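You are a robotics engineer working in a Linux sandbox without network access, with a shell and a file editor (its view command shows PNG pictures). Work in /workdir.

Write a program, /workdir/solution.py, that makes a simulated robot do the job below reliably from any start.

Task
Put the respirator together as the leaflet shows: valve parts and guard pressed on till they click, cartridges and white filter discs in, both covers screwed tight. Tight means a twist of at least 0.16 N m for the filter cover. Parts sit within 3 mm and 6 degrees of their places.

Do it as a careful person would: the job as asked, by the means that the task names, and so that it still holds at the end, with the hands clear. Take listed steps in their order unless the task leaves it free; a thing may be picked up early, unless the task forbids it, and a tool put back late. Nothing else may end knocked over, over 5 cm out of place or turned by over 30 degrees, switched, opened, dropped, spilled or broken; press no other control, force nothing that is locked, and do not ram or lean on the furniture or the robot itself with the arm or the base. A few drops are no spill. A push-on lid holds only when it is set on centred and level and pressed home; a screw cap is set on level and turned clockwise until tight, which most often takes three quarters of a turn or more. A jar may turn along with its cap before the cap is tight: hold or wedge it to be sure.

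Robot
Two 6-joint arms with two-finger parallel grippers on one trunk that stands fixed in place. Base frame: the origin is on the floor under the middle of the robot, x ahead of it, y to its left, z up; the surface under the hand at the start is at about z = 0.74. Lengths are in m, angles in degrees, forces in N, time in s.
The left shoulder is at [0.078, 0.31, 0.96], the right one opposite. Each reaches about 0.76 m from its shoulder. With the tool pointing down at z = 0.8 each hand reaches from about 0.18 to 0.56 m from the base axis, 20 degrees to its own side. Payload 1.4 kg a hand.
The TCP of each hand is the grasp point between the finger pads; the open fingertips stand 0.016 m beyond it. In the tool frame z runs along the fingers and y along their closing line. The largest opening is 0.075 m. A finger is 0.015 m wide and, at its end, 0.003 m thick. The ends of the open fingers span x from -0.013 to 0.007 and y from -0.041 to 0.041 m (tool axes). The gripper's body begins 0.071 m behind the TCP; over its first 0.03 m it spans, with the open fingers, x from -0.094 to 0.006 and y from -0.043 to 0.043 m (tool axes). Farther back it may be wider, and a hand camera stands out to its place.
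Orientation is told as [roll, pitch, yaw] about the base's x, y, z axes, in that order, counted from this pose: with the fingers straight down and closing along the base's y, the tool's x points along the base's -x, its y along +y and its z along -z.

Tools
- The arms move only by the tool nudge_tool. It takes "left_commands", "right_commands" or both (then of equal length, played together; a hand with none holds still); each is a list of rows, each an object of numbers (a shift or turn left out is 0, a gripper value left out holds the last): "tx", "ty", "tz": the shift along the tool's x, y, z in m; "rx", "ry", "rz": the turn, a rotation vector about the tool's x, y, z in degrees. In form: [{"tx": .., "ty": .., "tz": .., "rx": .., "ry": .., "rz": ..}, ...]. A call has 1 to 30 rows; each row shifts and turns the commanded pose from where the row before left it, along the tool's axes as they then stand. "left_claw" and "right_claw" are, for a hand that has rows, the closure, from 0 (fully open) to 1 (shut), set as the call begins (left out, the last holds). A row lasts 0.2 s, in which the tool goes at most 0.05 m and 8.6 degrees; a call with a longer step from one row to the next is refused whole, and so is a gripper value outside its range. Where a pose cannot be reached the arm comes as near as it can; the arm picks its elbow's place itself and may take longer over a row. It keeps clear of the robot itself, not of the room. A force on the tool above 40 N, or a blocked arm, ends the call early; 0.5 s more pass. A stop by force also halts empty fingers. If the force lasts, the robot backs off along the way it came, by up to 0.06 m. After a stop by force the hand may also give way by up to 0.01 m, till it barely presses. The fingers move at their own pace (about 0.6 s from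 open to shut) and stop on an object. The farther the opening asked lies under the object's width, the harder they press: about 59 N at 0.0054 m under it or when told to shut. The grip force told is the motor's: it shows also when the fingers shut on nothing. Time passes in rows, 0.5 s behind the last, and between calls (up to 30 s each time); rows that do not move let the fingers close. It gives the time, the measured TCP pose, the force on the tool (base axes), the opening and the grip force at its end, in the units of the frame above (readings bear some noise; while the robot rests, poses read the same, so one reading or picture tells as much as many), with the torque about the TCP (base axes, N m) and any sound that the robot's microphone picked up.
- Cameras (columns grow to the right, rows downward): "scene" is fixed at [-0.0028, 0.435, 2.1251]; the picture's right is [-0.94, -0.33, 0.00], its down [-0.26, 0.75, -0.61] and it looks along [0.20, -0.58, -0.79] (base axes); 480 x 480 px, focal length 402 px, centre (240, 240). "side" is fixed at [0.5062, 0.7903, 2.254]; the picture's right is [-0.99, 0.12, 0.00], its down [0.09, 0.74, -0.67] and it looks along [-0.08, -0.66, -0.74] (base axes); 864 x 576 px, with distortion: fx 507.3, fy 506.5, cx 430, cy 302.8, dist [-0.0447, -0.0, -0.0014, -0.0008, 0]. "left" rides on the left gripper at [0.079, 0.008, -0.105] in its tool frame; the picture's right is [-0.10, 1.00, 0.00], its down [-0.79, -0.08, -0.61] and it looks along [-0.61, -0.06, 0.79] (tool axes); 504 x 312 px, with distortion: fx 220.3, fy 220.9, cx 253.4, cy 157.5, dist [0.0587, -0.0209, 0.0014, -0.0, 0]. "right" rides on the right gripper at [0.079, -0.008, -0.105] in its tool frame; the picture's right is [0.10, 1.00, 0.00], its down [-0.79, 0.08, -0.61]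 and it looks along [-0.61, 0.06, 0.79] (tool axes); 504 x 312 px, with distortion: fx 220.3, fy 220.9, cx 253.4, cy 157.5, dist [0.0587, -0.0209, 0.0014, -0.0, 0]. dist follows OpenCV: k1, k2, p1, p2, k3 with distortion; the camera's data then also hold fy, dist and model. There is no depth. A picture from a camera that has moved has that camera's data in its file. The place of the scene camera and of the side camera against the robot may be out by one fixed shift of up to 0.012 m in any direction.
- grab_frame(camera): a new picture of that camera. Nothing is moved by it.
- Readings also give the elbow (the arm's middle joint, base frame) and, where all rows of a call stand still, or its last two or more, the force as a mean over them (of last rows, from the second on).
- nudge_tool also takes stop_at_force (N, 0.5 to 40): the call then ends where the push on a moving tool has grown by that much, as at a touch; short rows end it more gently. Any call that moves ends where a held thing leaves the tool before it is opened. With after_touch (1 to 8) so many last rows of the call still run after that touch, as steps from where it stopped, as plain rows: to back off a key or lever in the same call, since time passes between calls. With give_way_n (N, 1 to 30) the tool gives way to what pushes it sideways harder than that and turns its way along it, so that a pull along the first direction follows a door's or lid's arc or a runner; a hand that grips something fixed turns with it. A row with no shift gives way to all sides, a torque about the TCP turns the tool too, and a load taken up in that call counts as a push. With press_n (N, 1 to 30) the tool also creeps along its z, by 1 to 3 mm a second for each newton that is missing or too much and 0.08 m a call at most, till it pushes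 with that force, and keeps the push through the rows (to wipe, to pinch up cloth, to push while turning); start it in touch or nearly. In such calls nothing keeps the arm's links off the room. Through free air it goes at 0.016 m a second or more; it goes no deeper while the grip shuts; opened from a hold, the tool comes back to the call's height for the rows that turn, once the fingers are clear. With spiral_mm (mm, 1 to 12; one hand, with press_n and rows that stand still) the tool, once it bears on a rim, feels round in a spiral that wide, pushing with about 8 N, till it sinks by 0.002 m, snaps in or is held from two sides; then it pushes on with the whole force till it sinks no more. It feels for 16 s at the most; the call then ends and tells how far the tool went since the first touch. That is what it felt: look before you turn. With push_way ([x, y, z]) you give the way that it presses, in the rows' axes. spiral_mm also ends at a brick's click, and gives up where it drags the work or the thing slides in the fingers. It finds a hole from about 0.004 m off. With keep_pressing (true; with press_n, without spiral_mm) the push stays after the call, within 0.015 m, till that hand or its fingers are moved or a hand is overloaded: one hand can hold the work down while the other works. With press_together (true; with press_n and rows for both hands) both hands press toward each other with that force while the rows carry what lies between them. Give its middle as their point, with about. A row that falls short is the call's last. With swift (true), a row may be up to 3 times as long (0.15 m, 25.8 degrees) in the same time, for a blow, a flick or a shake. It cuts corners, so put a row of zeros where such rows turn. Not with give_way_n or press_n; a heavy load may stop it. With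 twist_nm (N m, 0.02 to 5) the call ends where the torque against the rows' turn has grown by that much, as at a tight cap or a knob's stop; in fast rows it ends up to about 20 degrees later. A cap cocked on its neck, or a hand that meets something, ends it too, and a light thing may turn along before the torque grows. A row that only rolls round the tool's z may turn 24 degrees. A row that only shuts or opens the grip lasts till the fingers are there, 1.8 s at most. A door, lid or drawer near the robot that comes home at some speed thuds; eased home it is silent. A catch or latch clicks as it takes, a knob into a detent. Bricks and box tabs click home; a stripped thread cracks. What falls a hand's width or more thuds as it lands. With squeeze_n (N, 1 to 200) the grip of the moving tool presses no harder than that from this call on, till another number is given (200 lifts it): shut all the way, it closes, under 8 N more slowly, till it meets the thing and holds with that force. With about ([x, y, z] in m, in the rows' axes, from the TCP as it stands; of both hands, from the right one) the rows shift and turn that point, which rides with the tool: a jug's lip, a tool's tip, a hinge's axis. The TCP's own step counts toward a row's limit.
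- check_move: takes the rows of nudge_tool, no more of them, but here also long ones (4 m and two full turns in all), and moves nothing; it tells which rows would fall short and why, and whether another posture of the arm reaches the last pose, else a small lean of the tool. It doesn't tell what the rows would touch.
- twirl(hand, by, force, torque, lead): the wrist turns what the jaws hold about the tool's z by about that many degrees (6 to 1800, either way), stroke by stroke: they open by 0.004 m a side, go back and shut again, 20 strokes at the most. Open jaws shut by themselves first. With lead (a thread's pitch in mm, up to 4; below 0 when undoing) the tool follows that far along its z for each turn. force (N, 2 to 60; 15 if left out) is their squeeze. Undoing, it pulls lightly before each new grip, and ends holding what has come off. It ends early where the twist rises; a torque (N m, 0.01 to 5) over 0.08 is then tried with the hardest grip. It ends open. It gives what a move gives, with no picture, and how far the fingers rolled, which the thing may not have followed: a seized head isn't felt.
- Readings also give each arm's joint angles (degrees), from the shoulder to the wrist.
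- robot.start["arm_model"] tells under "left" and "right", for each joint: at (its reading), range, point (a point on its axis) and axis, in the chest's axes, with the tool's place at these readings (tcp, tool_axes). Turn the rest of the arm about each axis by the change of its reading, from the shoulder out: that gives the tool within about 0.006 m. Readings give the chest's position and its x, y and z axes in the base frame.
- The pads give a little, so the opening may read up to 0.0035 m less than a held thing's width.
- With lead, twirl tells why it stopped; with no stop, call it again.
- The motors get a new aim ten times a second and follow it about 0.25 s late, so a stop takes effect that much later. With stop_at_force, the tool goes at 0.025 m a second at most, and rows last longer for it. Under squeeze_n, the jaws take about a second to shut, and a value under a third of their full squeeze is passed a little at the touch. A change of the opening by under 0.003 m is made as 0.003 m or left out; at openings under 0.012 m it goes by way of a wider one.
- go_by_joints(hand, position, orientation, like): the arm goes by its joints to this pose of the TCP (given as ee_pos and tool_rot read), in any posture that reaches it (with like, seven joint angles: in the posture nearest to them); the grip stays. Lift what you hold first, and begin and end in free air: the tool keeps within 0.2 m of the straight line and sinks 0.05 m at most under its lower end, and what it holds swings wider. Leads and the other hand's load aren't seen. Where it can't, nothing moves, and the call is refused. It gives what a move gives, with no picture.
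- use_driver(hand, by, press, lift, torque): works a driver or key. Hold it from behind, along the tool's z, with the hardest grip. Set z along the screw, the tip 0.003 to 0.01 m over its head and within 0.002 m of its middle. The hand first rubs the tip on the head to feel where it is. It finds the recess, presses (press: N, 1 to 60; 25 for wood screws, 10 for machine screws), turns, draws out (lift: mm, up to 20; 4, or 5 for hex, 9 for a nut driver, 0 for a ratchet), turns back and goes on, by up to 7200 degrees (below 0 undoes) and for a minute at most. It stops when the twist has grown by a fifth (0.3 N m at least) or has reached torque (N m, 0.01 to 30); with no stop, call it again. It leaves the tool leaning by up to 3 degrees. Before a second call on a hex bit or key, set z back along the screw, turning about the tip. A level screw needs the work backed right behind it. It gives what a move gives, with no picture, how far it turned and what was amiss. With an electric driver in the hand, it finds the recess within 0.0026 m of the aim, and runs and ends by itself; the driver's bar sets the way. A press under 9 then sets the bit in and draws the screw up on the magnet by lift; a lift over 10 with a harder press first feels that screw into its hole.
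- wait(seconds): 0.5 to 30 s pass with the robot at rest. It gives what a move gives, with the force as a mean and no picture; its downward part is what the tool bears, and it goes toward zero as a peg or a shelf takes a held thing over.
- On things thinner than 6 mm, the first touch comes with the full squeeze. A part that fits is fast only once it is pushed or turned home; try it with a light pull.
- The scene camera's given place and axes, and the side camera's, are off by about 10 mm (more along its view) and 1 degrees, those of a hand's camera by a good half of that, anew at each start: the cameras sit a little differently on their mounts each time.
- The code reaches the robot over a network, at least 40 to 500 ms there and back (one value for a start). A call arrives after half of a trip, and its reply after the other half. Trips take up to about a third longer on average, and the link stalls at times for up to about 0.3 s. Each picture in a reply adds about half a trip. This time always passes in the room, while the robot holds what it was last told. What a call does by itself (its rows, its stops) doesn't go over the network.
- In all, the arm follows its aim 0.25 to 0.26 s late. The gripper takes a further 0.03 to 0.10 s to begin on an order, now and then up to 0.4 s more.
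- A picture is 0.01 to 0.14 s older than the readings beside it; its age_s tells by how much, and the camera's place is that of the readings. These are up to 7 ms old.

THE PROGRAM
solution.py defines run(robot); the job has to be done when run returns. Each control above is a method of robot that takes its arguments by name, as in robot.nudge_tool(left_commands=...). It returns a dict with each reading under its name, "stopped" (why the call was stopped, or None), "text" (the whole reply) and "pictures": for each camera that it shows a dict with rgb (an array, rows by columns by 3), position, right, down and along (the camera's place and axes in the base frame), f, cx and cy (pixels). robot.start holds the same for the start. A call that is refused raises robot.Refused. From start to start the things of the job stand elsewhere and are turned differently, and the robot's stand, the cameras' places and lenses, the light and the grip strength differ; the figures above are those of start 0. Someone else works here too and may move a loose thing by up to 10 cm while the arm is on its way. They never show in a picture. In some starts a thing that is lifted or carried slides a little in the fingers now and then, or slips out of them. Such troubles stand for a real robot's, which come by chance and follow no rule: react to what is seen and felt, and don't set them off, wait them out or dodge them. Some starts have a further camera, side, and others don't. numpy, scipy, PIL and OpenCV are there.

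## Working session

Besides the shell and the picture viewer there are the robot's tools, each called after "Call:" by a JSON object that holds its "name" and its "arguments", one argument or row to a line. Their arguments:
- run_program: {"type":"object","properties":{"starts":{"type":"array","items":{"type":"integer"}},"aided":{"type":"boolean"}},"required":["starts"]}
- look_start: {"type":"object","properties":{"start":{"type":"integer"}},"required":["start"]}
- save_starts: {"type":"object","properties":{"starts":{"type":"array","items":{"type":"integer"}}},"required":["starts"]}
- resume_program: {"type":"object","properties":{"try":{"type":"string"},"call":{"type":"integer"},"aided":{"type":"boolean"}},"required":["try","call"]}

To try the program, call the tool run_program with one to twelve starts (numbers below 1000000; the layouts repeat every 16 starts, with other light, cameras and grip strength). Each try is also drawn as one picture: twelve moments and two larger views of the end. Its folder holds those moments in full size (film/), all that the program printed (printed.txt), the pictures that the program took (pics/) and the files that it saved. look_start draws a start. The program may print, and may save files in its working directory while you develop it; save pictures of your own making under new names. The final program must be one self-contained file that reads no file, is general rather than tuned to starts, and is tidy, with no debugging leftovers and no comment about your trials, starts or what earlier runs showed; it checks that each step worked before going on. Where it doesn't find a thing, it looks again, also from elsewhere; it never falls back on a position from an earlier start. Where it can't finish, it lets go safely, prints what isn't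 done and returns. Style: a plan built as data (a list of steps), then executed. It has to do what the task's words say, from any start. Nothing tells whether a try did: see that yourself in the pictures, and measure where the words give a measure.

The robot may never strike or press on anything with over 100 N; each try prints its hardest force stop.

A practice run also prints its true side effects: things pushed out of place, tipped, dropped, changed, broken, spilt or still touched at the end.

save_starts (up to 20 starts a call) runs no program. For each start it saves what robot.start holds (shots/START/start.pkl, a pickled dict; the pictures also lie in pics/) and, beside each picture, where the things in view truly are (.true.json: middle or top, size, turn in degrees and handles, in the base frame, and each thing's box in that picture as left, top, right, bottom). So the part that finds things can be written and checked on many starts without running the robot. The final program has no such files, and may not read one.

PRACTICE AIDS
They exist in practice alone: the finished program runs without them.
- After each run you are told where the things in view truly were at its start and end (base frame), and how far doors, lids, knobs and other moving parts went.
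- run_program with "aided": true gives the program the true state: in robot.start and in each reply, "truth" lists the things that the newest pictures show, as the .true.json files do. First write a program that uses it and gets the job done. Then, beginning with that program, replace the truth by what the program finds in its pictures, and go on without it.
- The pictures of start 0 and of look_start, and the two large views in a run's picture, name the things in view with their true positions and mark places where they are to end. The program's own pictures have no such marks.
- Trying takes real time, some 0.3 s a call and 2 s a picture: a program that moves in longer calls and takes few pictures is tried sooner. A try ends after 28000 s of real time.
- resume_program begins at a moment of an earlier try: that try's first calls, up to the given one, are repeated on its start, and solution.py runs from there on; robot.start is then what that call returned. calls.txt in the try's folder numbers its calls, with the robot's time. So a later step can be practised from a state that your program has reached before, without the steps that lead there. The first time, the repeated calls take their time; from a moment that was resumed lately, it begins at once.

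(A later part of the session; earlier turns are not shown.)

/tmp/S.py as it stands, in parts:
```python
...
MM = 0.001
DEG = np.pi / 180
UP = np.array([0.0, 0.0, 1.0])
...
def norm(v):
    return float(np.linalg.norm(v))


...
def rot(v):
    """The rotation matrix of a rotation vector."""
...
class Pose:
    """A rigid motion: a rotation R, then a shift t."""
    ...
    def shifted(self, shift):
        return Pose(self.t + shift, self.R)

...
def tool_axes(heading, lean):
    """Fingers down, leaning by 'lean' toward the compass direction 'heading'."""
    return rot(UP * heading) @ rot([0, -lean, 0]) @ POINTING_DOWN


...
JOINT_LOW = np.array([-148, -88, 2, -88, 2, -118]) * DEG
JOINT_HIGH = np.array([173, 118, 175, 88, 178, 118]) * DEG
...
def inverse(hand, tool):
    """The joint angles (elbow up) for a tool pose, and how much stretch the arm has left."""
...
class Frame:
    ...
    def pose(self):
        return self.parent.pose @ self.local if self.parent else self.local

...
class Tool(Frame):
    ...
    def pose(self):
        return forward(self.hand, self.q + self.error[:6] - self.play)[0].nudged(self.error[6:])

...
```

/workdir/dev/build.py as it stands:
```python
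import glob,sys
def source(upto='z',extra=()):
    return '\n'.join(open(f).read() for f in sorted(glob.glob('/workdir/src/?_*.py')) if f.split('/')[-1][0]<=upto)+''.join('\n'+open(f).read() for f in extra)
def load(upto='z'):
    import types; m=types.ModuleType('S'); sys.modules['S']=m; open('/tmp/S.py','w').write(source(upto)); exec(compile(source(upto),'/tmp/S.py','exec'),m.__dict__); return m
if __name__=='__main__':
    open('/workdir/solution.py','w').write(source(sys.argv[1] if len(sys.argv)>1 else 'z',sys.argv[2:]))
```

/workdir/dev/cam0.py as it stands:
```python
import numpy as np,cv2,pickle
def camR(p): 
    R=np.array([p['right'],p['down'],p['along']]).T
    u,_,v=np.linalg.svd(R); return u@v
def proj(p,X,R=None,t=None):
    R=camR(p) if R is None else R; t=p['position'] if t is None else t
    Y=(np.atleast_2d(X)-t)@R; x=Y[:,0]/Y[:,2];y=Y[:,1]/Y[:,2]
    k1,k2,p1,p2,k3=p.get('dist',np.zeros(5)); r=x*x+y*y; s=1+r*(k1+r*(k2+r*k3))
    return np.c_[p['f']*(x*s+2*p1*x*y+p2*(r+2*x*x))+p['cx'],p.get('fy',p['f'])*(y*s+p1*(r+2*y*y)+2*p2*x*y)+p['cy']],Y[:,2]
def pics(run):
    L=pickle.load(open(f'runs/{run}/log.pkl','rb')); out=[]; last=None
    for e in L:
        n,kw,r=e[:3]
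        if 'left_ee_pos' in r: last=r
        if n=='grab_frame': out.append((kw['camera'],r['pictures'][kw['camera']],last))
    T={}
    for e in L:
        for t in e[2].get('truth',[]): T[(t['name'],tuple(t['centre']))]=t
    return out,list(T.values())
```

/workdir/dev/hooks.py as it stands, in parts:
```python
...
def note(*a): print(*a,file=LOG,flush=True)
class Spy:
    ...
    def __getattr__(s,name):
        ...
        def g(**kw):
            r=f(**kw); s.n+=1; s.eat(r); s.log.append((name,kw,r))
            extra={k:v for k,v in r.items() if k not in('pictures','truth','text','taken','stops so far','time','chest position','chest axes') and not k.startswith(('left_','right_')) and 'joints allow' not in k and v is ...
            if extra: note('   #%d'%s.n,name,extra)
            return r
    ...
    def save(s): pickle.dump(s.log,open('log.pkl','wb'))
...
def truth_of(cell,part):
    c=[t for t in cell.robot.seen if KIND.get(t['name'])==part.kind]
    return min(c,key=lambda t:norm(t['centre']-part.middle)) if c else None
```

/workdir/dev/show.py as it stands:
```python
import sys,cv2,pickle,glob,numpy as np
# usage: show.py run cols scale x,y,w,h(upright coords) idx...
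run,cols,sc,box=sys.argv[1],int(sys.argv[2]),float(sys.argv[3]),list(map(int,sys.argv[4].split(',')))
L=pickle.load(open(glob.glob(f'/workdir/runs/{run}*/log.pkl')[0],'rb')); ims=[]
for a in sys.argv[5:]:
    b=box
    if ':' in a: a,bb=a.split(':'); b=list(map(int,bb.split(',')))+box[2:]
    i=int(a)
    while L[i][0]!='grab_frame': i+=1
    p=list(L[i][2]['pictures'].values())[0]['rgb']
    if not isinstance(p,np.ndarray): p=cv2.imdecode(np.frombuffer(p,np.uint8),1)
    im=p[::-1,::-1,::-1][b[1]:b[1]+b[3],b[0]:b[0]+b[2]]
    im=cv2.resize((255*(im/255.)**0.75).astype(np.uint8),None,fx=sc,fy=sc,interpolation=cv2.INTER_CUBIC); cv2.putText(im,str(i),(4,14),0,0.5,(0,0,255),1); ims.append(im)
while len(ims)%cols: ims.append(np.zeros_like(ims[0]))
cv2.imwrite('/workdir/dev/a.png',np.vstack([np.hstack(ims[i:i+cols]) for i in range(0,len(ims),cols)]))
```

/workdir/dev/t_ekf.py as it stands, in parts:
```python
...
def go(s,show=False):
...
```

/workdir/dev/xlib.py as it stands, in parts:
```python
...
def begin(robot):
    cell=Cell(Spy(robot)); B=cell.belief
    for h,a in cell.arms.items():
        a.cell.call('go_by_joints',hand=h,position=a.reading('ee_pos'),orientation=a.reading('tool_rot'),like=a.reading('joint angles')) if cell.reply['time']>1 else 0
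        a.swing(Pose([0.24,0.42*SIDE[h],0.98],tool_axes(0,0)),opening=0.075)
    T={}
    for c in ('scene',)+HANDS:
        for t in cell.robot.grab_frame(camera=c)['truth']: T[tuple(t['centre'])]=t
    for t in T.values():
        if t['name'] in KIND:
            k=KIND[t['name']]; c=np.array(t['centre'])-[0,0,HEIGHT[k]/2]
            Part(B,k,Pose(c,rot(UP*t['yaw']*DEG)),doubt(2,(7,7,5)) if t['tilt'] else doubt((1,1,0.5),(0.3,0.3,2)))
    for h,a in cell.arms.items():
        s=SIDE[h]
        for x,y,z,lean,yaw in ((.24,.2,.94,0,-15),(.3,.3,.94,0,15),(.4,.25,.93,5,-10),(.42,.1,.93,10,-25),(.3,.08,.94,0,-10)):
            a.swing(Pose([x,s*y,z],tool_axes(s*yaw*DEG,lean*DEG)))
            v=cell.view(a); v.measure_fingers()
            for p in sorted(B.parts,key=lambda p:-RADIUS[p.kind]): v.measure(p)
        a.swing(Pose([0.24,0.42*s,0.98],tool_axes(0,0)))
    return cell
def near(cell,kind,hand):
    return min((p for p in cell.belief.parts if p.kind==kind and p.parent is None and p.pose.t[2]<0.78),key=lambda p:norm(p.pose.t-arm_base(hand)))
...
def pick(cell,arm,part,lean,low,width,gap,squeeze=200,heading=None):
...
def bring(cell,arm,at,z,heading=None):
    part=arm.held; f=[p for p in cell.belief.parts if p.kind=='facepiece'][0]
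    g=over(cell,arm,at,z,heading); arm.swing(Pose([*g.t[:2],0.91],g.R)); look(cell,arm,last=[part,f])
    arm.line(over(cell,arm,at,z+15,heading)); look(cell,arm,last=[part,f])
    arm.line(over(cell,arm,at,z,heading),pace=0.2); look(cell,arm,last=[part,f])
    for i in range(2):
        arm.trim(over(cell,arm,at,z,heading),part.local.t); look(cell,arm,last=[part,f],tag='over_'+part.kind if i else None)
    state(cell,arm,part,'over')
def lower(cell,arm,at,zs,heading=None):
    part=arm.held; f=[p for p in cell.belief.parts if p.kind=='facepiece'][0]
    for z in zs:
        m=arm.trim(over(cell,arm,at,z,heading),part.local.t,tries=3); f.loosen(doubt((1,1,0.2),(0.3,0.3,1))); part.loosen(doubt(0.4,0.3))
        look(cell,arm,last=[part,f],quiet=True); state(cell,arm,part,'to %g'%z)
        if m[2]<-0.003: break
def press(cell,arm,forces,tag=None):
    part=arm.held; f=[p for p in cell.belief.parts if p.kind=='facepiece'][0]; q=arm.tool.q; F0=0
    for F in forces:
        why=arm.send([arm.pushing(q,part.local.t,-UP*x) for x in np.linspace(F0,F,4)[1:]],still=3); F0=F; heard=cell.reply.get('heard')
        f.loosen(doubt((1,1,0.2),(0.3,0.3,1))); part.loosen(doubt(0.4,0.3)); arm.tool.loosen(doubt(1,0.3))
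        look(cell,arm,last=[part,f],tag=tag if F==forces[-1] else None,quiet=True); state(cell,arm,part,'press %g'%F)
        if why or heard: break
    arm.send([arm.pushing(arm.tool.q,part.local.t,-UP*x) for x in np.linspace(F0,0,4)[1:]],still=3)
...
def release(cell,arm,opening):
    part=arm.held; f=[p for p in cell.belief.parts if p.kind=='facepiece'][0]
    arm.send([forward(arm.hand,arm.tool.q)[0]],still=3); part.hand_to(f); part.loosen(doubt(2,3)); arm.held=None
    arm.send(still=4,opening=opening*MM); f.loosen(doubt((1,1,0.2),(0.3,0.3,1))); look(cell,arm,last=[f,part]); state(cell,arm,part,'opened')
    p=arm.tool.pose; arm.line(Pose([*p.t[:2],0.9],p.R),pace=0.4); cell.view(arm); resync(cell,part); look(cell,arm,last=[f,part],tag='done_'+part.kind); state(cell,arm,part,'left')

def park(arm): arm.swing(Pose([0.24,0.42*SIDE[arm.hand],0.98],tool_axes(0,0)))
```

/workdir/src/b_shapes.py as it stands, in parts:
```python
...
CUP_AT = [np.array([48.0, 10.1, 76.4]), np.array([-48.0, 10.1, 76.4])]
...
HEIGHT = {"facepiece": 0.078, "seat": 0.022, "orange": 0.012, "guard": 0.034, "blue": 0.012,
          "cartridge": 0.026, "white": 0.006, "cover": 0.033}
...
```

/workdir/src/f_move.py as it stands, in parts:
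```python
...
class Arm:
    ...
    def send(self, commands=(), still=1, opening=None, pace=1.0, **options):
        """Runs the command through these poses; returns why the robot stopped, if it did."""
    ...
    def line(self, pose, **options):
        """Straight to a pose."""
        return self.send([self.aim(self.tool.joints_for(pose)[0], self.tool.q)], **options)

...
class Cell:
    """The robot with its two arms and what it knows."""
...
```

```bash
cd /workdir; cut -c1-200 runs/018_start1/log.txt | tail -14; sed -n 334,340p runs/017_start1/calls.txt; python3 - <<'E'
s=open('/workdir/dev/hooks.py').read()
print('stops so far' in s)
E
cat > dev/x2.py <<'E'
def run(robot):
    cell=begin(robot); a=cell.arms['right']
    try:
        p=near(cell,'cartridge','right'); pick(cell,a,p,5,17,58,7)
        bring(cell,a,CUP_AT[0],82); lower(cell,a,CUP_AT[0],[76,72,68,64,60,56]); press(cell,a,[4,8],'in'); release(cell,a,72)
        p=near(cell,'white','right'); pick(cell,a,p,10,-2,57,7,squeeze=6)
        bring(cell,a,CUP_AT[0],96); lower(cell,a,CUP_AT[0],[92,88,84,80]); release(cell,a,70); park(a)
    finally: cell.robot.save()
E
python3 dev/build.py f dev/hooks.py dev/xlib.py dev/x2.py
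```

```text
  look #40 pre fac:79
#41 closed est [0. 0. 0.] tilt 0.0 | true [0. 0. 0.] t1 y-88.0 face [ 472. -148.  788.] -88 t1 F [0.71, -0.1, -0.18] w 0.0567 49.5
  look #43 up cov:100 fac:35
#43 up est [0. 0. 0.] tilt 0.0 | true [0. 0. 0.] t1 y-88.0 face [ 469. -149.  822.] -88 t1 F [-0.8, 0.3, -2.8] w 0.0563 50.3
  look #45 moved sea:98 fac:46
#45 moved est [0. 0. 0.] tilt 0.0 | true [0. 0. 0.] t1 y-38.0 face [ 419. -100.  824.] -38 t1 F [-4.3, -1.9, -1.1] w 0.0569 49.4
#47 down est [0. 0. 0.] tilt 0.0 | true [0. 0. 0.] t1 y-38.0 face [420. -96. 787.] -38 t1 F [0.4, -0.5, 1.1] w 0.0569 50.5
  look #50 end sea:91 fac:34
#50 left est [0. 0. 0.] tilt 0.0 | true [0. 0. 0.] t0 y-38.0 face [420. -96. 787.] -38 t0 F [-1.2, -0.6, -2.4] w 0.0749 0.0
334 534.8 s nudge_tool
335 535.3 s grab_frame
336 536.1 s grab_frame
337 539.0 s nudge_tool
338 539.5 s grab_frame
339 541.8 s nudge_tool
340 542.3 s grab_frame
True
```

Call:
{"name": "resume_program", "arguments": {
  "try": "017_start1",
  "call": 336,
  "aided": true
}}

```text
start 1: the program ran to its end; ended at 769 s after 147 calls; force stops 1, the hardest at 42 N; side effects: none; picture: runs/019_start1/film.png
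truly, at the start (base frame, m): respirator facepiece middle [0.472, -0.148, 0.787], turned -88.0 degrees; filter cartridge middle [0.262, -0.056, 0.759], turned 175.0 degrees; white filter disc middle [0.364, 0.114, 0.758], turned -88.0 degrees; filter cartridge middle [0.265, -0.252, 0.759], turned 141.0 degrees; white filter disc middle [0.383, -0.416, 0.758], turned -88.0 degrees; valve seat middle [0.337, -0.051, 0.76], turned -16.0 degrees; orange valve disc middle [0.323, -0.153, 0.754], turned -88.0 degrees; valve guard middle [0.346, -0.217, 0.765], turned 89.0 degrees; blue valve disc middle [0.574, -0.023, 0.752], turned 136.0 degrees; filter cover middle [0.5, 0.193, 0.763], turned 21.0 degrees; blue valve disc middle [0.277, -0.356, 0.753], turned -142.0 degrees; filter cover middle [0.592, -0.428, 0.763], turned -96.0 degrees; respirator board middle [0.423, -0.15, 0.748], turned -88.0 degrees; respirator leaflet middle [0.707, -0.15, 0.873], turned -90.0 degrees
truly, at the end (base frame, m): respirator facepiece middle [0.474, -0.149, 0.787], turned -89.0 degrees; filter cartridge middle [0.26, -0.056, 0.759], turned 174.0 degrees; white filter disc middle [0.364, 0.114, 0.758], turned -88.0 degrees; filter cartridge middle [0.486, -0.197, 0.827], turned 141.0 degrees; white filter disc middle [0.486, -0.197, 0.843], turned -59.0 degrees; valve guard middle [0.422, -0.15, 0.815], turned 105.0 degrees; blue valve disc middle [0.575, -0.023, 0.752], turned 136.0 degrees; filter cover middle [0.5, 0.193, 0.763], turned 21.0 degrees; filter cover middle [0.593, -0.428, 0.763], turned -96.0 degrees; respirator board middle [0.423, -0.15, 0.748], turned -88.0 degrees
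```

```bash
cd /workdir; grep -v "stops so far" runs/019_start1/log.txt | cut -c1-190 | tail -42; ls runs/019_start1/*.jpg; grep -n "stops so far" dev/hooks.py | cut -c1-100
```

```text
  look #33  cov:87 car:84 whi:81 whi:76 RESEED None car:87
   #42 nudge_tool {'right hand out of reach, approached as far as the arm can': "row 6 (row 6: the arm would meet the robot's body; short by 0.003 m and 0.0 degrees)"}
   #43 nudge_tool {'right hand out of reach, approached as far as the arm can': "row 1 (row 1: the arm would meet the robot's body; short by 0.005 m and 1.0 degrees)"}
   #44 nudge_tool {'right hand out of reach, approached as far as the arm can': "row 1 (row 1: the arm would meet the robot's body; short by 0.01 m and 1.0 degrees)"}
   #45 nudge_tool {'right hand out of reach, approached as far as the arm can': "row 1 (row 1: the arm would meet the robot's body; short by 0.014 m and 1.0 degrees)"}
   #46 nudge_tool {'right hand out of reach, approached as far as the arm can': "row 1 (row 1: the arm would meet the robot's body; short by 0.017 m and 1.0 degrees)"}
   #47 nudge_tool {'right hand out of reach, approached as far as the arm can': "row 1 (row 1: the arm would meet the robot's body; short by 0.018 m and 2.0 degrees)"}
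   #48 nudge_tool {'right hand out of reach, approached as far as the arm can': "row 1 (row 1: the arm would meet the robot's body; short by 0.024 m and 2.0 degrees)"}
   #49 nudge_tool {'right hand out of reach, approached as far as the arm can': "row 1 (row 1: the arm would meet the robot's body; short by 0.028 m and 2.0 degrees)"}
  look #50 pre_cartridge whi:93 car:88
  at [-0.4  0.8 -3.3]
#51 closed est [  99.1 -208.    -6.3] tilt 12.5 | true [ 101.3 -211.8   -2. ] t13 y141.0 face [ 474. -148.  787.] -89 t0 F [-0.65, 0.27, 1.37] w 0.0562 50.6
  look #54 held_cartridge gua:91 car:94
  in hand [ 2.  -0.5 35.1] [ -4.1   0.8 -57.1]
#54 lifted est [ 102.1 -216.   111.4] tilt 12.2 | true [ 103.2 -217.8  115. ] t12 y141.0 face [ 474. -148.  787.] -89 t0 F [-0.3, -1.4, -2.7] w 0.0562 49.9
  look #77 over_cartridge car:90 fac:85
#77 over est [48.1 10.2 80.7] tilt 0.8 | true [49.2 10.1 81. ] t1 y142.0 face [ 474. -148.  787.] -89 t0 F [1.9, -0.7, -0.7] w 0.0562 50.2
#81 to 76 est [48.3  9.9 76.5] tilt 1.7 | true [49.2  9.1 77. ] t1 y142.0 face [ 474. -148.  787.] -89 t0 F [1.5, -0.4, -0.3] w 0.0562 49.0
#85 to 72 est [47.9 10.9 73.1] tilt 1.6 | true [48.2 10.2 74. ] t1 y141.0 face [ 474. -148.  787.] -89 t0 F [-5.7, -1.0, -2.8] w 0.0562 49.5
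#89 to 68 est [47.9  9.8 66.6] tilt 2.4 | true [48.2  9.2 67. ] t2 y141.0 face [ 474. -149.  787.] -89 t0 F [-0.2, -0.6, -1.1] w 0.0562 49.4
#93 to 64 est [48.2 10.5 65.8] tilt 2.3 | true [48.2 11.2 67. ] t1 y141.0 face [ 474. -149.  787.] -89 t0 F [-6.6, -2.0, 0.2] w 0.0562 49.9
#97 to 60 est [48.5 10.1 65.5] tilt 1.6 | true [48.2 11.2 66. ] t0 y141.0 face [ 474. -149.  787.] -89 t0 F [-0.1, 0.0, 5.6] w 0.0562 49.1
#99 press 4 est [48.7 10.6 65.3] tilt 1.3 | true [48.2 11.2 66. ] t0 y141.0 face [ 474. -149.  787.] -89 t0 F [-7.74, -1.69, 2.38] w 0.0562 49.5
  look #101 in car:90 fac:79
#101 press 8 est [48.7 10.5 65.5] tilt 1.3 | true [48.2 11.2 66. ] t0 y141.0 face [ 474. -149.  787.] -89 t0 F [-1.34, -0.53, 7.55] w 0.0562 49.2
#105 opened est [48.8 10.6 65.9] tilt 1.3 | true [48.2 10.2 66. ] t0 y141.0 face [ 474. -149.  787.] -89 t0 F [-1.06, 0.48, -0.26] w 0.0722 0.0
  look #108 done_cartridge fac:78 car:90
#108 left est [48.6 10.5 65.5] tilt 1.0 | true [48.2 10.2 66. ] t0 y141.0 face [ 474. -149.  787.] -89 t0 F [-4.5, -0.7, -2.5] w 0.0722 0.1
  look #119 pre_white whi:76
  at [0.2 0.4 0.9]
#120 closed est [265.8 -96.    8.9] tilt 1.5 | true [266.4 -95.7   7. ] t0 y-88.0 face [ 474. -149.  787.] -89 t0 F [-0.91, 0.42, 1.11] w 0.0563 6.1
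  look #123 held_white car:92 whi:81
  in hand [-1.2 -1.4 12.8] [ -9.8  -0.4 -56.5]
#123 lifted est [265.3 -99.1 140.1] tilt 2.4 | true [265.3 -98.6 136. ] t0 y-93.0 face [ 474. -149.  787.] -89 t0 F [-0.3, 1.7, -2.0] w 0.0562 5.0
  look #132 over_white whi:32 fac:77
#132 over est [48.  10.3 97.1] tilt 0.3 | true [47.2 10.2 95. ] t2 y-59.0 face [ 474. -149.  787.] -89 t0 F [-1.5, -1.4, 0.9] w 0.0562 5.0
#136 to 92 est [48.1  9.9 93.7] tilt 0.7 | true [47.2 10.2 92. ] t1 y-59.0 face [ 474. -149.  787.] -89 t0 F [-3.2, -0.1, 2.3] w 0.056 5.3
#140 to 88 est [49.   8.5 92.7] tilt 0.3 | true [48.2 11.2 92. ] t0 y-59.0 face [ 474. -149.  787.] -89 t0 F [-5.9, -0.4, 5.7] w 0.056 5.4
#143 opened est [48.   8.2 94. ] tilt 5.2 | true [48.2 11.2 92. ] t0 y-59.0 face [ 474. -149.  787.] -89 t0 F [-2.54, -0.32, 0.14] w 0.07 0.0
  look #146 done_white fac:79 whi:89
#146 left est [48.2 11.5 92.6] tilt 0.3 | true [48.2 11.2 92. ] t0 y-59.0 face [ 474. -149.  787.] -89 t0 F [-0.3, 0.1, -2.7] w 0.07 0.2
runs/019_start1/v050_pre_cartridge.jpg
runs/019_start1/v054_held_cartridge.jpg
runs/019_start1/v077_over_cartridge.jpg
runs/019_start1/v101_in.jpg
runs/019_start1/v108_done_cartridge.jpg
runs/019_start1/v119_pre_white.jpg
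runs/019_start1/v123_held_white.jpg
runs/019_start1/v132_over_white.jpg
runs/019_start1/v146_done_white.jpg
14:            extra={k:v for k,v in r.items() if k not in('pictures','truth','text','taken','stops 
```

```bash
cd /workdir; sed -i "s/if k not in('pictures','truth','text','taken','stops so far'/if k not in('pictures','truth','text','taken','stops so far'/" dev/hooks.py; grep -c . runs/019_start1/calls.txt; tail -2 runs/019_start1/calls.txt
cat > dev/x2.py <<'E'
def run(robot):
    cell=begin(robot); a=cell.arms['right']
    try:
        p=near(cell,'cover','right'); pick(cell,a,p,20,14,70,2.5)
        bring(cell,a,CUP_AT[0],104); lower(cell,a,CUP_AT[0],[98,92,86,82,78,74,70,66,62]); press(cell,a,[4,8],'in'); release(cell,a,75)
    finally: cell.robot.save()
E
python3 dev/build.py f dev/hooks.py dev/xlib.py dev/x2.py
```

```text
483
482 764.0 s grab_frame
483 768.9 s nudge_tool
```

Call:
{"name": "resume_program", "arguments": {
  "try": "019_start1",
  "call": 483,
  "aided": true
}}

```text
start 1: the program ran to its end; ended at 942 s after 106 calls; force stops 0; side effects: none; picture: runs/020_start1/film.png
truly, at the start (base frame, m): respirator facepiece middle [0.472, -0.148, 0.787], turned -88.0 degrees; filter cartridge middle [0.262, -0.056, 0.759], turned 175.0 degrees; white filter disc middle [0.364, 0.114, 0.758], turned -88.0 degrees; filter cartridge middle [0.265, -0.252, 0.759], turned 141.0 degrees; white filter disc middle [0.383, -0.416, 0.758], turned -88.0 degrees; valve seat middle [0.337, -0.051, 0.76], turned -16.0 degrees; orange valve disc middle [0.323, -0.153, 0.754], turned -88.0 degrees; valve guard middle [0.346, -0.217, 0.765], turned 89.0 degrees; blue valve disc middle [0.574, -0.023, 0.752], turned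 136.0 degrees; filter cover middle [0.5, 0.193, 0.763], turned 21.0 degrees; blue valve disc middle [0.277, -0.356, 0.753], turned -142.0 degrees; filter cover middle [0.592, -0.428, 0.763], turned -96.0 degrees; respirator board middle [0.423, -0.15, 0.748], turned -88.0 degrees; respirator leaflet middle [0.707, -0.15, 0.873], turned -90.0 degrees
truly, at the end (base frame, m): respirator facepiece middle [0.474, -0.149, 0.787], turned -88.0 degrees; filter cartridge middle [0.26, -0.056, 0.759], turned 174.0 degrees; white filter disc middle [0.364, 0.114, 0.758], turned -88.0 degrees; filter cartridge middle [0.487, -0.197, 0.827], turned 140.0 degrees; white filter disc middle [0.488, -0.196, 0.843], turned -55.0 degrees; valve guard middle [0.422, -0.151, 0.815], turned 105.0 degrees; blue valve disc middle [0.575, -0.023, 0.752], turned 136.0 degrees; filter cover middle [0.5, 0.193, 0.763], turned 21.0 degrees; blue valve disc middle [0.486, -0.197, 0.808], turned -63.0 degrees; filter cover middle [0.489, -0.198, 0.841], turned -64.0 degrees; respirator board middle [0.423, -0.15, 0.748], turned -88.0 degrees; respirator leaflet middle [0.707, -0.15, 0.873], turned -90.0 degrees
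```

```bash
cd /workdir; grep -v "stops so far" runs/020_start1/log.txt | cut -c1-190 | tail -32; grep "look #" runs/020_start1/log.txt | cut -c1-60; tail -1 runs/020_start1/calls.txt; python3 dev/show.py 020 3 2 100,40,300,230 42 46 60 75 95 105
```

```text
  look #52 pre_cover cov:83
  at [ -4.3  -0.1 -14.9]
#53 closed est [282.2 109.7  -1.8] tilt 11.2 | true [282.1 117.1  -0.5] t11 y-92.0 face [ 474. -149.  787.] -89 t0 F [-1.84, 0.51, -0.12] w 0.0661 50.2
  look #56 held_cover cov:83
  in hand [15.2 -1.1 42. ] [-26.9   1.  -50.6]
#56 lifted est [276.9  84.   91.6] tilt 12.5 | true [275.6  89.2  91.5] t12 y-92.0 face [ 474. -149.  787.] -89 t0 F [-1.2, 1.5, -1.0] w 0.0661 49.6
  look #68 over_cover cov:80 fac:75
#68 over est [ 48.   10.  102.9] tilt 0.4 | true [ 47.2  11.2 103.5] t1 y-65.0 face [ 474. -149.  787.] -89 t0 F [0.0, -0.2, 0.1] w 0.0661 50.2
#71 to 98 est [47.6 10.7 96.8] tilt 0.7 | true [47.2 12.2 97.5] t1 y-65.0 face [ 474. -149.  787.] -89 t0 F [0.9, 1.1, -1.2] w 0.0661 50.2
#75 to 92 est [48.1 11.1 91. ] tilt 1.4 | true [48.2 12.2 91.5] t1 y-65.0 face [ 474. -149.  787.] -89 t0 F [-0.2, -0.1, 0.8] w 0.0661 50.0
#79 to 86 est [48.1 10.2 85.5] tilt 1.9 | true [48.2 12.2 85.5] t1 y-65.0 face [ 474. -149.  787.] -89 t0 F [3.7, 0.5, -1.7] w 0.0661 49.8
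#83 to 82 est [48.6  8.9 80.3] tilt 2.3 | true [48.2 11.2 80.5] t2 y-65.0 face [ 474. -149.  787.] -89 t0 F [1.1, -0.1, -1.6] w 0.0661 49.2
#87 to 78 est [47.7  9.5 77.3] tilt 1.8 | true [47.2 11.2 78.5] t1 y-64.0 face [ 474. -149.  787.] -89 t0 F [2.9, 0.8, -0.8] w 0.0661 50.0
#91 to 74 est [47.4 12.6 76.8] tilt 1.6 | true [47.3 14.2 77.5] t1 y-65.0 face [ 474. -149.  787.] -89 t1 F [-3.5, 0.4, 3.7] w 0.0661 49.6
#95 to 70 est [46.8 14.8 75.9] tilt 1.7 | true [47.6 15.3 76.5] t5 y-64.0 face [ 474. -149.  787.] -88 t0 F [-4.5, -0.4, 6.5] w 0.0661 49.9
#97 press 4 est [46.8 14.6 76.3] tilt 1.6 | true [47.5 14.3 76.5] t5 y-64.0 face [ 474. -149.  787.] -88 t0 F [1.72, 1.06, 4.38] w 0.0661 50.2
  look #99 in cov:79 fac:83
#99 press 8 est [47.3 13.4 75.8] tilt 4.5 | true [47.5 14.3 76.5] t4 y-64.0 face [ 474. -149.  787.] -88 t0 F [2.16, 0.39, 8.46] w 0.0661 49.5
#103 opened est [49.1 12.3 75.5] tilt 4.4 | true [49.5 13.3 76.5] t4 y-64.0 face [ 474. -149.  787.] -88 t0 F [0.46, -0.12, 0.46] w 0.0751 0.1
  look #106 done_cover fac:77 cov:0
#106 left est [49.5 13.3 76.5] tilt 0.0 | true [49.5 13.3 76.5] t4 y-64.0 face [ 474. -149.  787.] -88 t0 F [-0.8, -0.5, -2.4] w 0.0751 0.0
  look #52 pre_cover cov:83
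  look #56 held_cover cov:83
  look #68 over_cover cov:80 fac:75
  look #99 in cov:79 fac:83
  look #106 done_cover fac:77 cov:0
589 941.7 s grab_frame
```

View /workdir/dev/a.png

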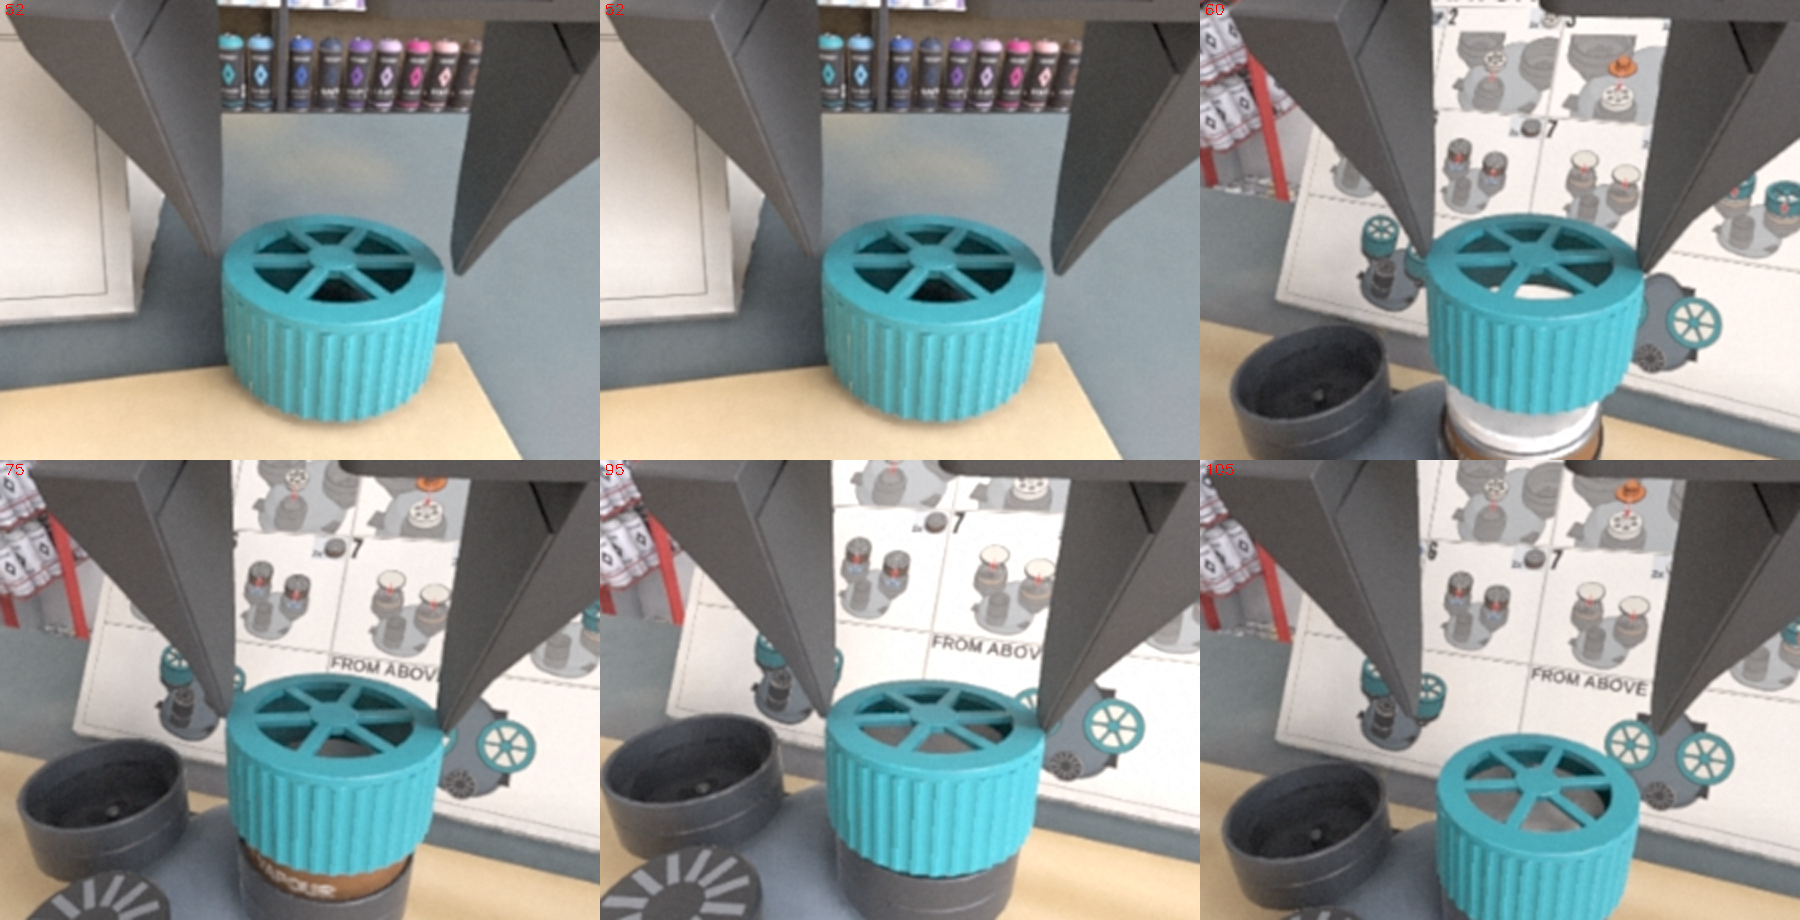

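```bash
cd /workdir; cat >> dev/xlib.py <<'E'
def face(cell): return [p for p in cell.belief.parts if p.kind=='facepiece'][0]
def true_rel(cell,part):
    t=truth_of(cell,part); tf=truth_of(cell,face(cell))
    return (rot(-UP*tf['yaw']*DEG)@(np.array(t['centre'])-tf['centre'])+[0,0,0.039-HEIGHT[part.kind]/2])*1000
def quick(robot):
    """begin without the survey's park moves for resumed runs"""
    return begin(robot)
def mounted(cell,kind,at):
    c=face(cell).pose(at*MM); return min((p for p in cell.belief.parts if p.kind==kind),key=lambda p:norm((p.pose.t-c)[:2]))
E
cat > dev/x2.py <<'E'
def run(robot):
    cell=begin(robot); a=cell.arms['right']
    try:
        p=mounted(cell,'cover',CUP_AT[0]); pick(cell,a,p,0,12,70,2.5)
        at=CUP_AT[0]+[0,-0.7,0]
        bring(cell,a,at,104); lower(cell,a,at,[96,88,83,81,79.5,78,76.5,75,73,71,69,67,65,63]); press(cell,a,[4],'in')
    finally: cell.robot.save()
E
python3 dev/build.py f dev/hooks.py dev/xlib.py dev/x2.py
```

```text
(no output)
```

Call:
{"name": "resume_program", "arguments": {
  "try": "020_start1",
  "call": 589,
  "aided": true
}}

```text
start 1: the program crashed; ended at 1031 s after 48 calls; force stops 0; side effects: none; picture: runs/021_start1/film.png
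truly, at the start (base frame, m): respirator facepiece middle [0.472, -0.148, 0.787], turned -88.0 degrees; filter cartridge middle [0.262, -0.056, 0.759], turned 175.0 degrees; white filter disc middle [0.364, 0.114, 0.758], turned -88.0 degrees; filter cartridge middle [0.265, -0.252, 0.759], turned 141.0 degrees; white filter disc middle [0.383, -0.416, 0.758], turned -88.0 degrees; valve seat middle [0.337, -0.051, 0.76], turned -16.0 degrees; orange valve disc middle [0.323, -0.153, 0.754], turned -88.0 degrees; valve guard middle [0.346, -0.217, 0.765], turned 89.0 degrees; blue valve disc middle [0.574, -0.023, 0.752], turned 136.0 degrees; filter cover middle [0.5, 0.193, 0.763], turned 21.0 degrees; blue valve disc middle [0.277, -0.356, 0.753], turned -142.0 degrees; filter cover middle [0.592, -0.428, 0.763], turned -96.0 degrees; respirator board middle [0.423, -0.15, 0.748], turned -88.0 degrees; respirator leaflet middle [0.707, -0.15, 0.873], turned -90.0 degrees
truly, at the end (base frame, m): respirator facepiece middle [0.423, -0.129, 0.787], turned -66.0 degrees; filter cartridge middle [0.26, -0.056, 0.759], turned 174.0 degrees; white filter disc middle [0.364, 0.114, 0.758], turned -88.0 degrees; filter cartridge middle [0.451, -0.168, 0.827], turned 151.0 degrees; white filter disc middle [0.449, -0.166, 0.843], turned -54.0 degrees; valve guard middle [0.375, -0.15, 0.815], turned 127.0 degrees; blue valve disc middle [0.575, -0.023, 0.752], turned 136.0 degrees; filter cover middle [0.5, 0.193, 0.763], turned 21.0 degrees; filter cover middle [0.452, -0.169, 0.84], turned -57.0 degrees; respirator board middle [0.423, -0.15, 0.748], turned -88.0 degrees; respirator leaflet middle [0.707, -0.15, 0.873], turned -90.0 degrees
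Traceback (most recent call last):
  File "solution.py", line 907, in run
    p=mounted(cell,'cover',CUP_AT[0]); pick(cell,a,p,0,12,70,2.5)
                                       ~~~~^^^^^^^^^^^^^^^^^^^^^^
  File "solution.py", line 848, in pick
    assert arm.reading('gripper_width')>0.002
           ^^^^^^^^^^^^^^^^^^^^^^^^^^^^^^^^^^
AssertionError
```

```bash
cd /workdir; grep -v "stops so far" runs/021_start1/log.txt | cut -c1-190 | tail -32;  tail -1 runs/021_start1/calls.txt
```

```text
   #30 nudge_tool {'right hand out of reach, approached as far as the arm can': 'row 11 (row 11: joint 4 at its end (1 is at the shoulder); short by 0.029 m and 1.0 degrees)'}
   #32 nudge_tool {'right hand out of reach, approached as far as the arm can': 'row 4 (row 4: joint 4 at its end (1 is at the shoulder); short by 0.034 m and 1.0 degrees)'}
  look #47 pre_cover gua:79 cov:78
  at [ 0.4 -1.1 -0.2]
#48 closed est [49.2 12.1 76.2] tilt 3.9 | true [48.3 10.2 75.5] t0 y-57.0 face [ 423. -129.  787.] -66 t0 F [5.07, 0.94, 0.3] w 0.0 38.0
637 1030.5 s nudge_tool
```

```bash
cd /workdir; python3 - <<'E'
import pickle,numpy as np
L=pickle.load(open('runs/021_start1/log.pkl','rb'))
for i,(n,kw,r) in enumerate(L):
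    if i<28: continue
    t=[ (x['centre'],x['yaw']) for x in r.get('truth',[]) if 'facep' in x['name']]
    print(i,n,r.get('right_ee_pos'),r.get('right_tool_rot'),r.get('right_ft_force'),t)
E
```

```text
28 grab_frame None None None [([0.474, -0.149, 0.787], -88.0)]
29 nudge_tool [0.238, -0.4169, 0.9878] [0.3, 0.8, -3.9] [4.8, -1.5, 2.1] [([0.474, -0.149, 0.787], -88.0)]
30 nudge_tool [0.4509, -0.3026, 0.9554] [1.1, 2.9, 5.7] [-8.2, -0.7, -2.2] [([0.474, -0.149, 0.787], -88.0)]
31 grab_frame None None None [([0.474, -0.149, 0.787], -88.0)]
32 nudge_tool [0.4755, -0.2223, 0.9092] [1.6, 4.4, 8.7] [-8.1, -1.7, -1.6] [([0.474, -0.149, 0.787], -88.0)]
33 grab_frame None None None [([0.474, -0.149, 0.787], -88.0)]
34 nudge_tool [0.4899, -0.1957, 0.8753] [1.9, 4.8, 9.4] [-8.4, -1.8, -1.0] [([0.474, -0.149, 0.787], -88.0)]
35 grab_frame None None None [([0.474, -0.149, 0.787], -88.0)]
36 nudge_tool [0.4896, -0.1959, 0.8758] [1.9, 4.8, 9.4] [-4.2, -1.5, -1.4] [([0.474, -0.149, 0.787], -88.0)]
37 nudge_tool [0.4889, -0.197, 0.8732] [1.6, 4.9, 9.4] [9.0, 1.0, 0.5] [([0.474, -0.149, 0.787], -88.0)]
38 nudge_tool [0.4888, -0.1985, 0.8795] [1.2, 4.5, 9.4] [6.6, 1.6, 0.2] [([0.474, -0.149, 0.787], -88.0)]
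39 nudge_tool [0.498, -0.1969, 0.8806] [1.1, 2.7, 9.5] [-7.5, -1.4, 0.1] [([0.474, -0.149, 0.787], -88.0)]
40 nudge_tool [0.4822, -0.1979, 0.8664] [1.5, 6.9, 9.3] [-1.6, -1.2, 0.2] [([0.474, -0.149, 0.787], -88.0)]
41 nudge_tool [0.5023, -0.1937, 0.8816] [1.8, 1.1, 9.2] [6.0, 0.7, 0.6] [([0.474, -0.149, 0.787], -88.0)]
42 nudge_tool [0.4894, -0.1976, 0.8731] [1.2, 5.1, 9.2] [4.5, 0.6, 1.1] [([0.474, -0.149, 0.787], -88.0)]
43 nudge_tool [0.4863, -0.1987, 0.8714] [1.1, 5.8, 9.2] [8.0, 1.3, 0.8] [([0.474, -0.149, 0.787], -88.0)]
44 nudge_tool [0.4906, -0.1947, 0.8504] [1.8, 6.2, 9.0] [-6.0, -1.9, 0.5] [([0.474, -0.149, 0.787], -88.0)]
45 nudge_tool [0.4873, -0.1959, 0.8507] [1.6, 7.0, 9.0] [-8.9, -1.8, -1.4] [([0.474, -0.149, 0.787], -88.0)]
46 nudge_tool [0.4875, -0.1971, 0.8548] [1.2, 7.0, 8.9] [-4.7, -1.3, -1.0] [([0.474, -0.149, 0.787], -88.0)]
47 grab_frame None None None [([0.474, -0.149, 0.787], -88.0)]
48 nudge_tool [0.4894, -0.1969, 0.8512] [0.9, 6.4, 8.8] [5.7, 0.9, 0.0] [([0.423, -0.129, 0.787], -66.0)]
```

```bash
cd /workdir; cat > dev/t.py <<'E'
import sys; sys.path.insert(0,'dev')
import build; build.load('f'); from S import *
def ok(q,st,m=2): return st>0.004 and (q>JOINT_LOW+m*DEG).all() and (q<JOINT_HIGH-m*DEG).all()
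for lean in (-10,-5,0,5,10,15,20,30,40,50,60):
    out=[]
    for z in (0.76,0.80,0.85,0.88,0.91,0.95):
        rs=[r for r in np.arange(0.05,0.8,0.005) if ok(*inverse('right',Pose([0.06+r,-0.3,z],tool_axes(0,lean*DEG))))]
        out.append('%3d-%3d'%(min(rs)*1000,max(rs)*1000) if rs else '-')
    print('%3d'%lean,'  '.join(out))
print('heading offsets, z .85')
for lean in (0,10,20,30):
    out=[]
    for h in (-90,-60,-45,-30,0,30,45,60,90):
        rs=[r for r in np.arange(0.05,0.8,0.005) if ok(*inverse('right',Pose([0.06+r,-0.3,.85],tool_axes(h*DEG,lean*DEG))))]
        out.append('%3d-%3d'%(min(rs)*1000,max(rs)*1000) if rs else '-')
    print('%3d'%lean,'  '.join(out))
E
python3 dev/t.py; python3 dev/t_ekf.py 1 2>&1 | tail -3 | cut -c1-200; for s in 0 3 5 8 12; do python3 - <<E
import sys; sys.path.insert(0,'dev'); import t_ekf; t_ekf.go($s)
E
done
```

```text
-10  50-444   50-439   50-419   50-399   50-379   50-329
 -5  50-464   50-459   50-444   50-429   50-409   50-369
  0  65-484   50-479   50-469   50-459   50-439   50-409
  5  84-504   50-499   50-489   50-479   50-469   50-439
 10 104-524   60-519   50-509   50-499   50-489   50-469
 15 124-549   84-544   50-529   50-524   50-509   50-494
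 20 149-569  109-564   50-554   50-544   50-534   50-514
 30 194-609  164-604   69-599   55-589   50-579   50-559
 40 234-649  219-649  119-639  104-634   84-624   74-609
 50 269-684  269-684  229-679  149-674  134-664  109-654
 60 319-714  299-714  289-714  259-709  179-704  159-694
heading offsets, z .85
  0  50-509   50-489   50-479   50-474   50-469   50-474   50-479   50-489   50-509
 10  50-509   50-509   50-509   50-509   50-509   50-509   50-509   50-509   50-509
 20  50-509   50-529   50-539   50-549   50-554   50-549   50-539   50-529   50-509
 30 109-504   55-554   50-569   50-584   69-599   50-584   50-569   55-554  109-504
    if tools[h].opening<0.07: continue
       ~~~~~^^^
KeyError: 'scene'
0 left tcp in cam [ 0.   0.3 -0.3] dq [-0.9 -0.1  0.5 -0.4 -1.7  3.2]
0 right tcp in cam [0.2 0.  0.1] dq [-1.  -1.1  1.7 -2.3 -3.2 -0.5]
3 left tcp in cam [-0.   0.3 -0.4] dq [ 0.3 -1.1  1.6 -2.5 -0.1  0. ]
3 right tcp in cam [-0.   0.5 -0.6] dq [ 0.2 -0.5  1.  -1.4 -0.2 -1.7]
5 left tcp in cam [ 0.   0.3 -0.2] dq [ 0.7 -0.   0.6 -0.6  1.6 -0.6]
5 right tcp in cam [ 0.1  0.4 -0.4] dq [ 0.1  0.9 -0.4  1.1  0.8  1.4]
8 left tcp in cam [ 0.2  0.1 -0.1] dq [ 0.6  1.2 -0.7  1.5  1.9 -0.7]
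8 right tcp in cam [ 0.1  0.3 -0.2] dq [-0.5  3.  -2.8  4.5  0.6 -0.2]
12 left tcp in cam [ 0. -0. -0.] dq [ 0.2 -0.8  1.4 -1.6  0.2  1. ]
12 right tcp in cam [ 0.1 -0.   0.1] dq [0.1 0.2 0.  0.2 1.1 3.6]
```

```bash
cd /workdir; cat > dev/x2.py <<'E'
def run(robot):
    cell=begin(robot); a=cell.arms['right']
    try:
        r=cell.robot.check_move(right_commands=[dict(tz=0.1),dict(tz=0.1,tx=0.1),dict(tx=-0.6)]); note({k:v for k,v in r.items() if k not in('pictures','truth')})
        p=mounted(cell,'cover',CUP_AT[0]); pick(cell,a,p,0,12,70,2.5)
        at=CUP_AT[0]+[0,-0.7,0]
        bring(cell,a,at,104); lower(cell,a,at,[96,88,83,81,79.5,78,76.5,75,73,71,69,67,65,63]); press(cell,a,[4],'in')
    finally: cell.robot.save()
E
python3 - <<'E'
s=open('/workdir/dev/xlib.py').read()
s=s.replace("    cell=Cell(Spy(robot)); B=cell.belief\n    for h,a in cell.arms.items():\n","    cell=Cell(Spy(robot)); B=cell.belief\n    for h,a in cell.arms.items():\n        if a.tool.pose.t[2]<0.89: a.send(still=4,opening=0.075); a.line(a.tool.pose.shifted(UP*0.05))\n")
open('/workdir/dev/xlib.py','w').write(s)
E
python3 dev/build.py f dev/hooks.py dev/xlib.py dev/x2.py
```

```text
(no output)
```

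Call:
{"name": "resume_program", "arguments": {
  "try": "021_start1",
  "call": 637,
  "aided": true
}}

```text
start 1: the program ran to its end; ended at 1178 s after 85 calls; force stops 0; side effects: mask cover1 is still touched; picture: runs/022_start1/film.png
truly, at the start (base frame, m): respirator facepiece middle [0.472, -0.148, 0.787], turned -88.0 degrees; filter cartridge middle [0.262, -0.056, 0.759], turned 175.0 degrees; white filter disc middle [0.364, 0.114, 0.758], turned -88.0 degrees; filter cartridge middle [0.265, -0.252, 0.759], turned 141.0 degrees; white filter disc middle [0.383, -0.416, 0.758], turned -88.0 degrees; valve seat middle [0.337, -0.051, 0.76], turned -16.0 degrees; orange valve disc middle [0.323, -0.153, 0.754], turned -88.0 degrees; valve guard middle [0.346, -0.217, 0.765], turned 89.0 degrees; blue valve disc middle [0.574, -0.023, 0.752], turned 136.0 degrees; filter cover middle [0.5, 0.193, 0.763], turned 21.0 degrees; blue valve disc middle [0.277, -0.356, 0.753], turned -142.0 degrees; filter cover middle [0.592, -0.428, 0.763], turned -96.0 degrees; respirator board middle [0.423, -0.15, 0.748], turned -88.0 degrees; respirator leaflet middle [0.707, -0.15, 0.873], turned -90.0 degrees
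truly, at the end (base frame, m): respirator facepiece middle [0.393, -0.126, 0.954], turned -59.0 degrees; filter cartridge middle [0.26, -0.056, 0.759], turned 174.0 degrees; white filter disc middle [0.364, 0.114, 0.758], turned -88.0 degrees; filter cartridge middle [0.419, -0.164, 0.996], turned 157.0 degrees; white filter disc middle [0.413, -0.163, 1.012], turned -48.0 degrees; valve guard middle [0.345, -0.154, 0.973], turned 134.0 degrees; blue valve disc middle [0.575, -0.023, 0.752], turned 136.0 degrees; filter cover middle [0.5, 0.193, 0.763], turned 21.0 degrees; filter cover middle [0.417, -0.165, 1.009], turned -48.0 degrees; respirator board middle [0.423, -0.15, 0.748], turned -88.0 degrees; respirator leaflet middle [0.707, -0.15, 0.873], turned -90.0 degrees
```

```bash
cd /workdir; grep -v "stops so far': '1" runs/022_start1/log.txt | cut -c1-900 | tail -32;  tail -1 runs/022_start1/calls.txt
```

```text
   #4 nudge_tool {'right hand out of reach, approached as far as the arm can': 'row 1 (row 1: joint 4 at its end (1 is at the shoulder); short by 0.013 m and 0.0 degrees)'}
   #32 check_move {'right hand would fall short': "row 2, 3 (row 2: the arm would meet the robot's body; short by 0.051 m and 0.0 degrees; no clear posture reaches the last pose from here)"}
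{'stopped': None, 'text': "right hand would fall short: row 2, 3 (row 2: the arm would meet the robot's body; short by 0.051 m and 0.0 degrees; no clear posture reaches the last pose from here)", 'right hand would fall short': "row 2, 3 (row 2: the arm would meet the robot's body; short by 0.051 m and 0.0 degrees; no clear posture reaches the last pose from here)"}
  look #42 pre_cover blu:100 cov:82
  at [-0.8 -0.3 -0.8]
#43 closed est [47.8  9.7 75.2] tilt 0.5 | true [47.5 11.1 75.5] t0 y-47.0 face [ 413. -115.  787.] -59 t0 F [-3.13, -0.83, 0.96] w 0.0686 50.3
  look #46 held_cover fac:29 RESEED 0.6951871657754011 cov:80 whi:96 RESEED None RESEED 0.9736842105263158 cov:74
  in hand [-0.7 -0.1 27.3] [  1.7  -0.4 -57.3]
#46 lifted est [47.8 10.  74. ] tilt 1.4 | true [47.5 11.1 74.5] t1 y-47.0 face [ 411. -116.  824.] -59 t1 F [0.3, -0.6, -4.8] w 0.0686 49.7
  look #48  cov:82 whi:97 RESEED None gua:46 RESEED 0.975 cov:75 fac:36 RESEED 0.7839506172839507
   #49 nudge_tool {'right hand out of reach, approached as far as the arm can': 'row 1 (row 1: joint 4 at its end (1 is at the shoulder); short by 0.004 m and 0.0 degrees)'}
  look #50  cov:86 whi:80 RESEED None gua:35 RESEED 0.95 cov:76 fac:28 RESEED 0.7962962962962963
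   #51 nudge_tool {'right hand out of reach, approached as far as the arm can': 'row 2 (row 2: joint 4 at its end (1 is at the shoulder); short by 0.008 m and 0.0 degrees)'}
  look #61  cov:84 whi:61 RESEED None gua:32 RESEED 0.9090909090909091 cov:77 fac:30 RESEED 0.7300613496932515
  look #70 over_cover cov:66 whi:66 RESEED None gua:46 RESEED 0.9666666666666667 cov:77 fac:33 RESEED 0.7590361445783133
#70 over est [47.2  9.4 76.7] tilt 1.6 | true [47.5  5.3 75.5] t6 y-48.0 face [ 406. -119.  914.] -59 t6 F [-2.1, -1.0, -3.9] w 0.0686 50.1
  look #74  cov:51 whi:77 RESEED None gua:32 RESEED 0.9629629629629629 cov:76 fac:30 RESEED 0.6272189349112426
#74 to 96 est [48.2 10.8 77.3] tilt 1.6 | true [47.3  3.1 77.5] t8 y-48.0 face [ 402. -121.  934.] -59 t8 F [-1.7, -0.9, -2.2] w 0.0686 49.9
   #75 nudge_tool {'right hand out of reach, approached as far as the arm can': 'row 5 (row 5: joint 4 at its end (1 is at the shoulder); short by 0.004 m and 0.0 degrees)'}
  look #78  cov:37 whi:95 RESEED None gua:56 RESEED 0.9696969696969697 cov:79 fac:33 RESEED 0.718562874251497
#78 to 88 est [48.2 10.9 77.7] tilt 2.0 | true [46.8  2.2 77.5] t10 y-48.0 face [ 399. -123.  947.] -59 t10 F [0.9, 2.0, -0.8] w 0.0686 49.4
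#82 to 83 est [49.1  8.5 87.3] tilt 2.9 | true [47.2  0.8 76.5] t11 y-48.0 face [ 396. -124.  957.] -59 t11 F [-2.6, -0.6, -2.7] w 0.0686 50.6
  look #84 in cov:79 fac:54
#84 press 4 est [50.4  8.3 82. ] tilt 1.3 | true [47.2  0.8 77.5] t10 y-48.0 face [ 394. -125.  953.] -59 t10 F [2.53, 1.53, -0.79] w 0.0686 50.0
722 1177.5 s nudge_tool
```

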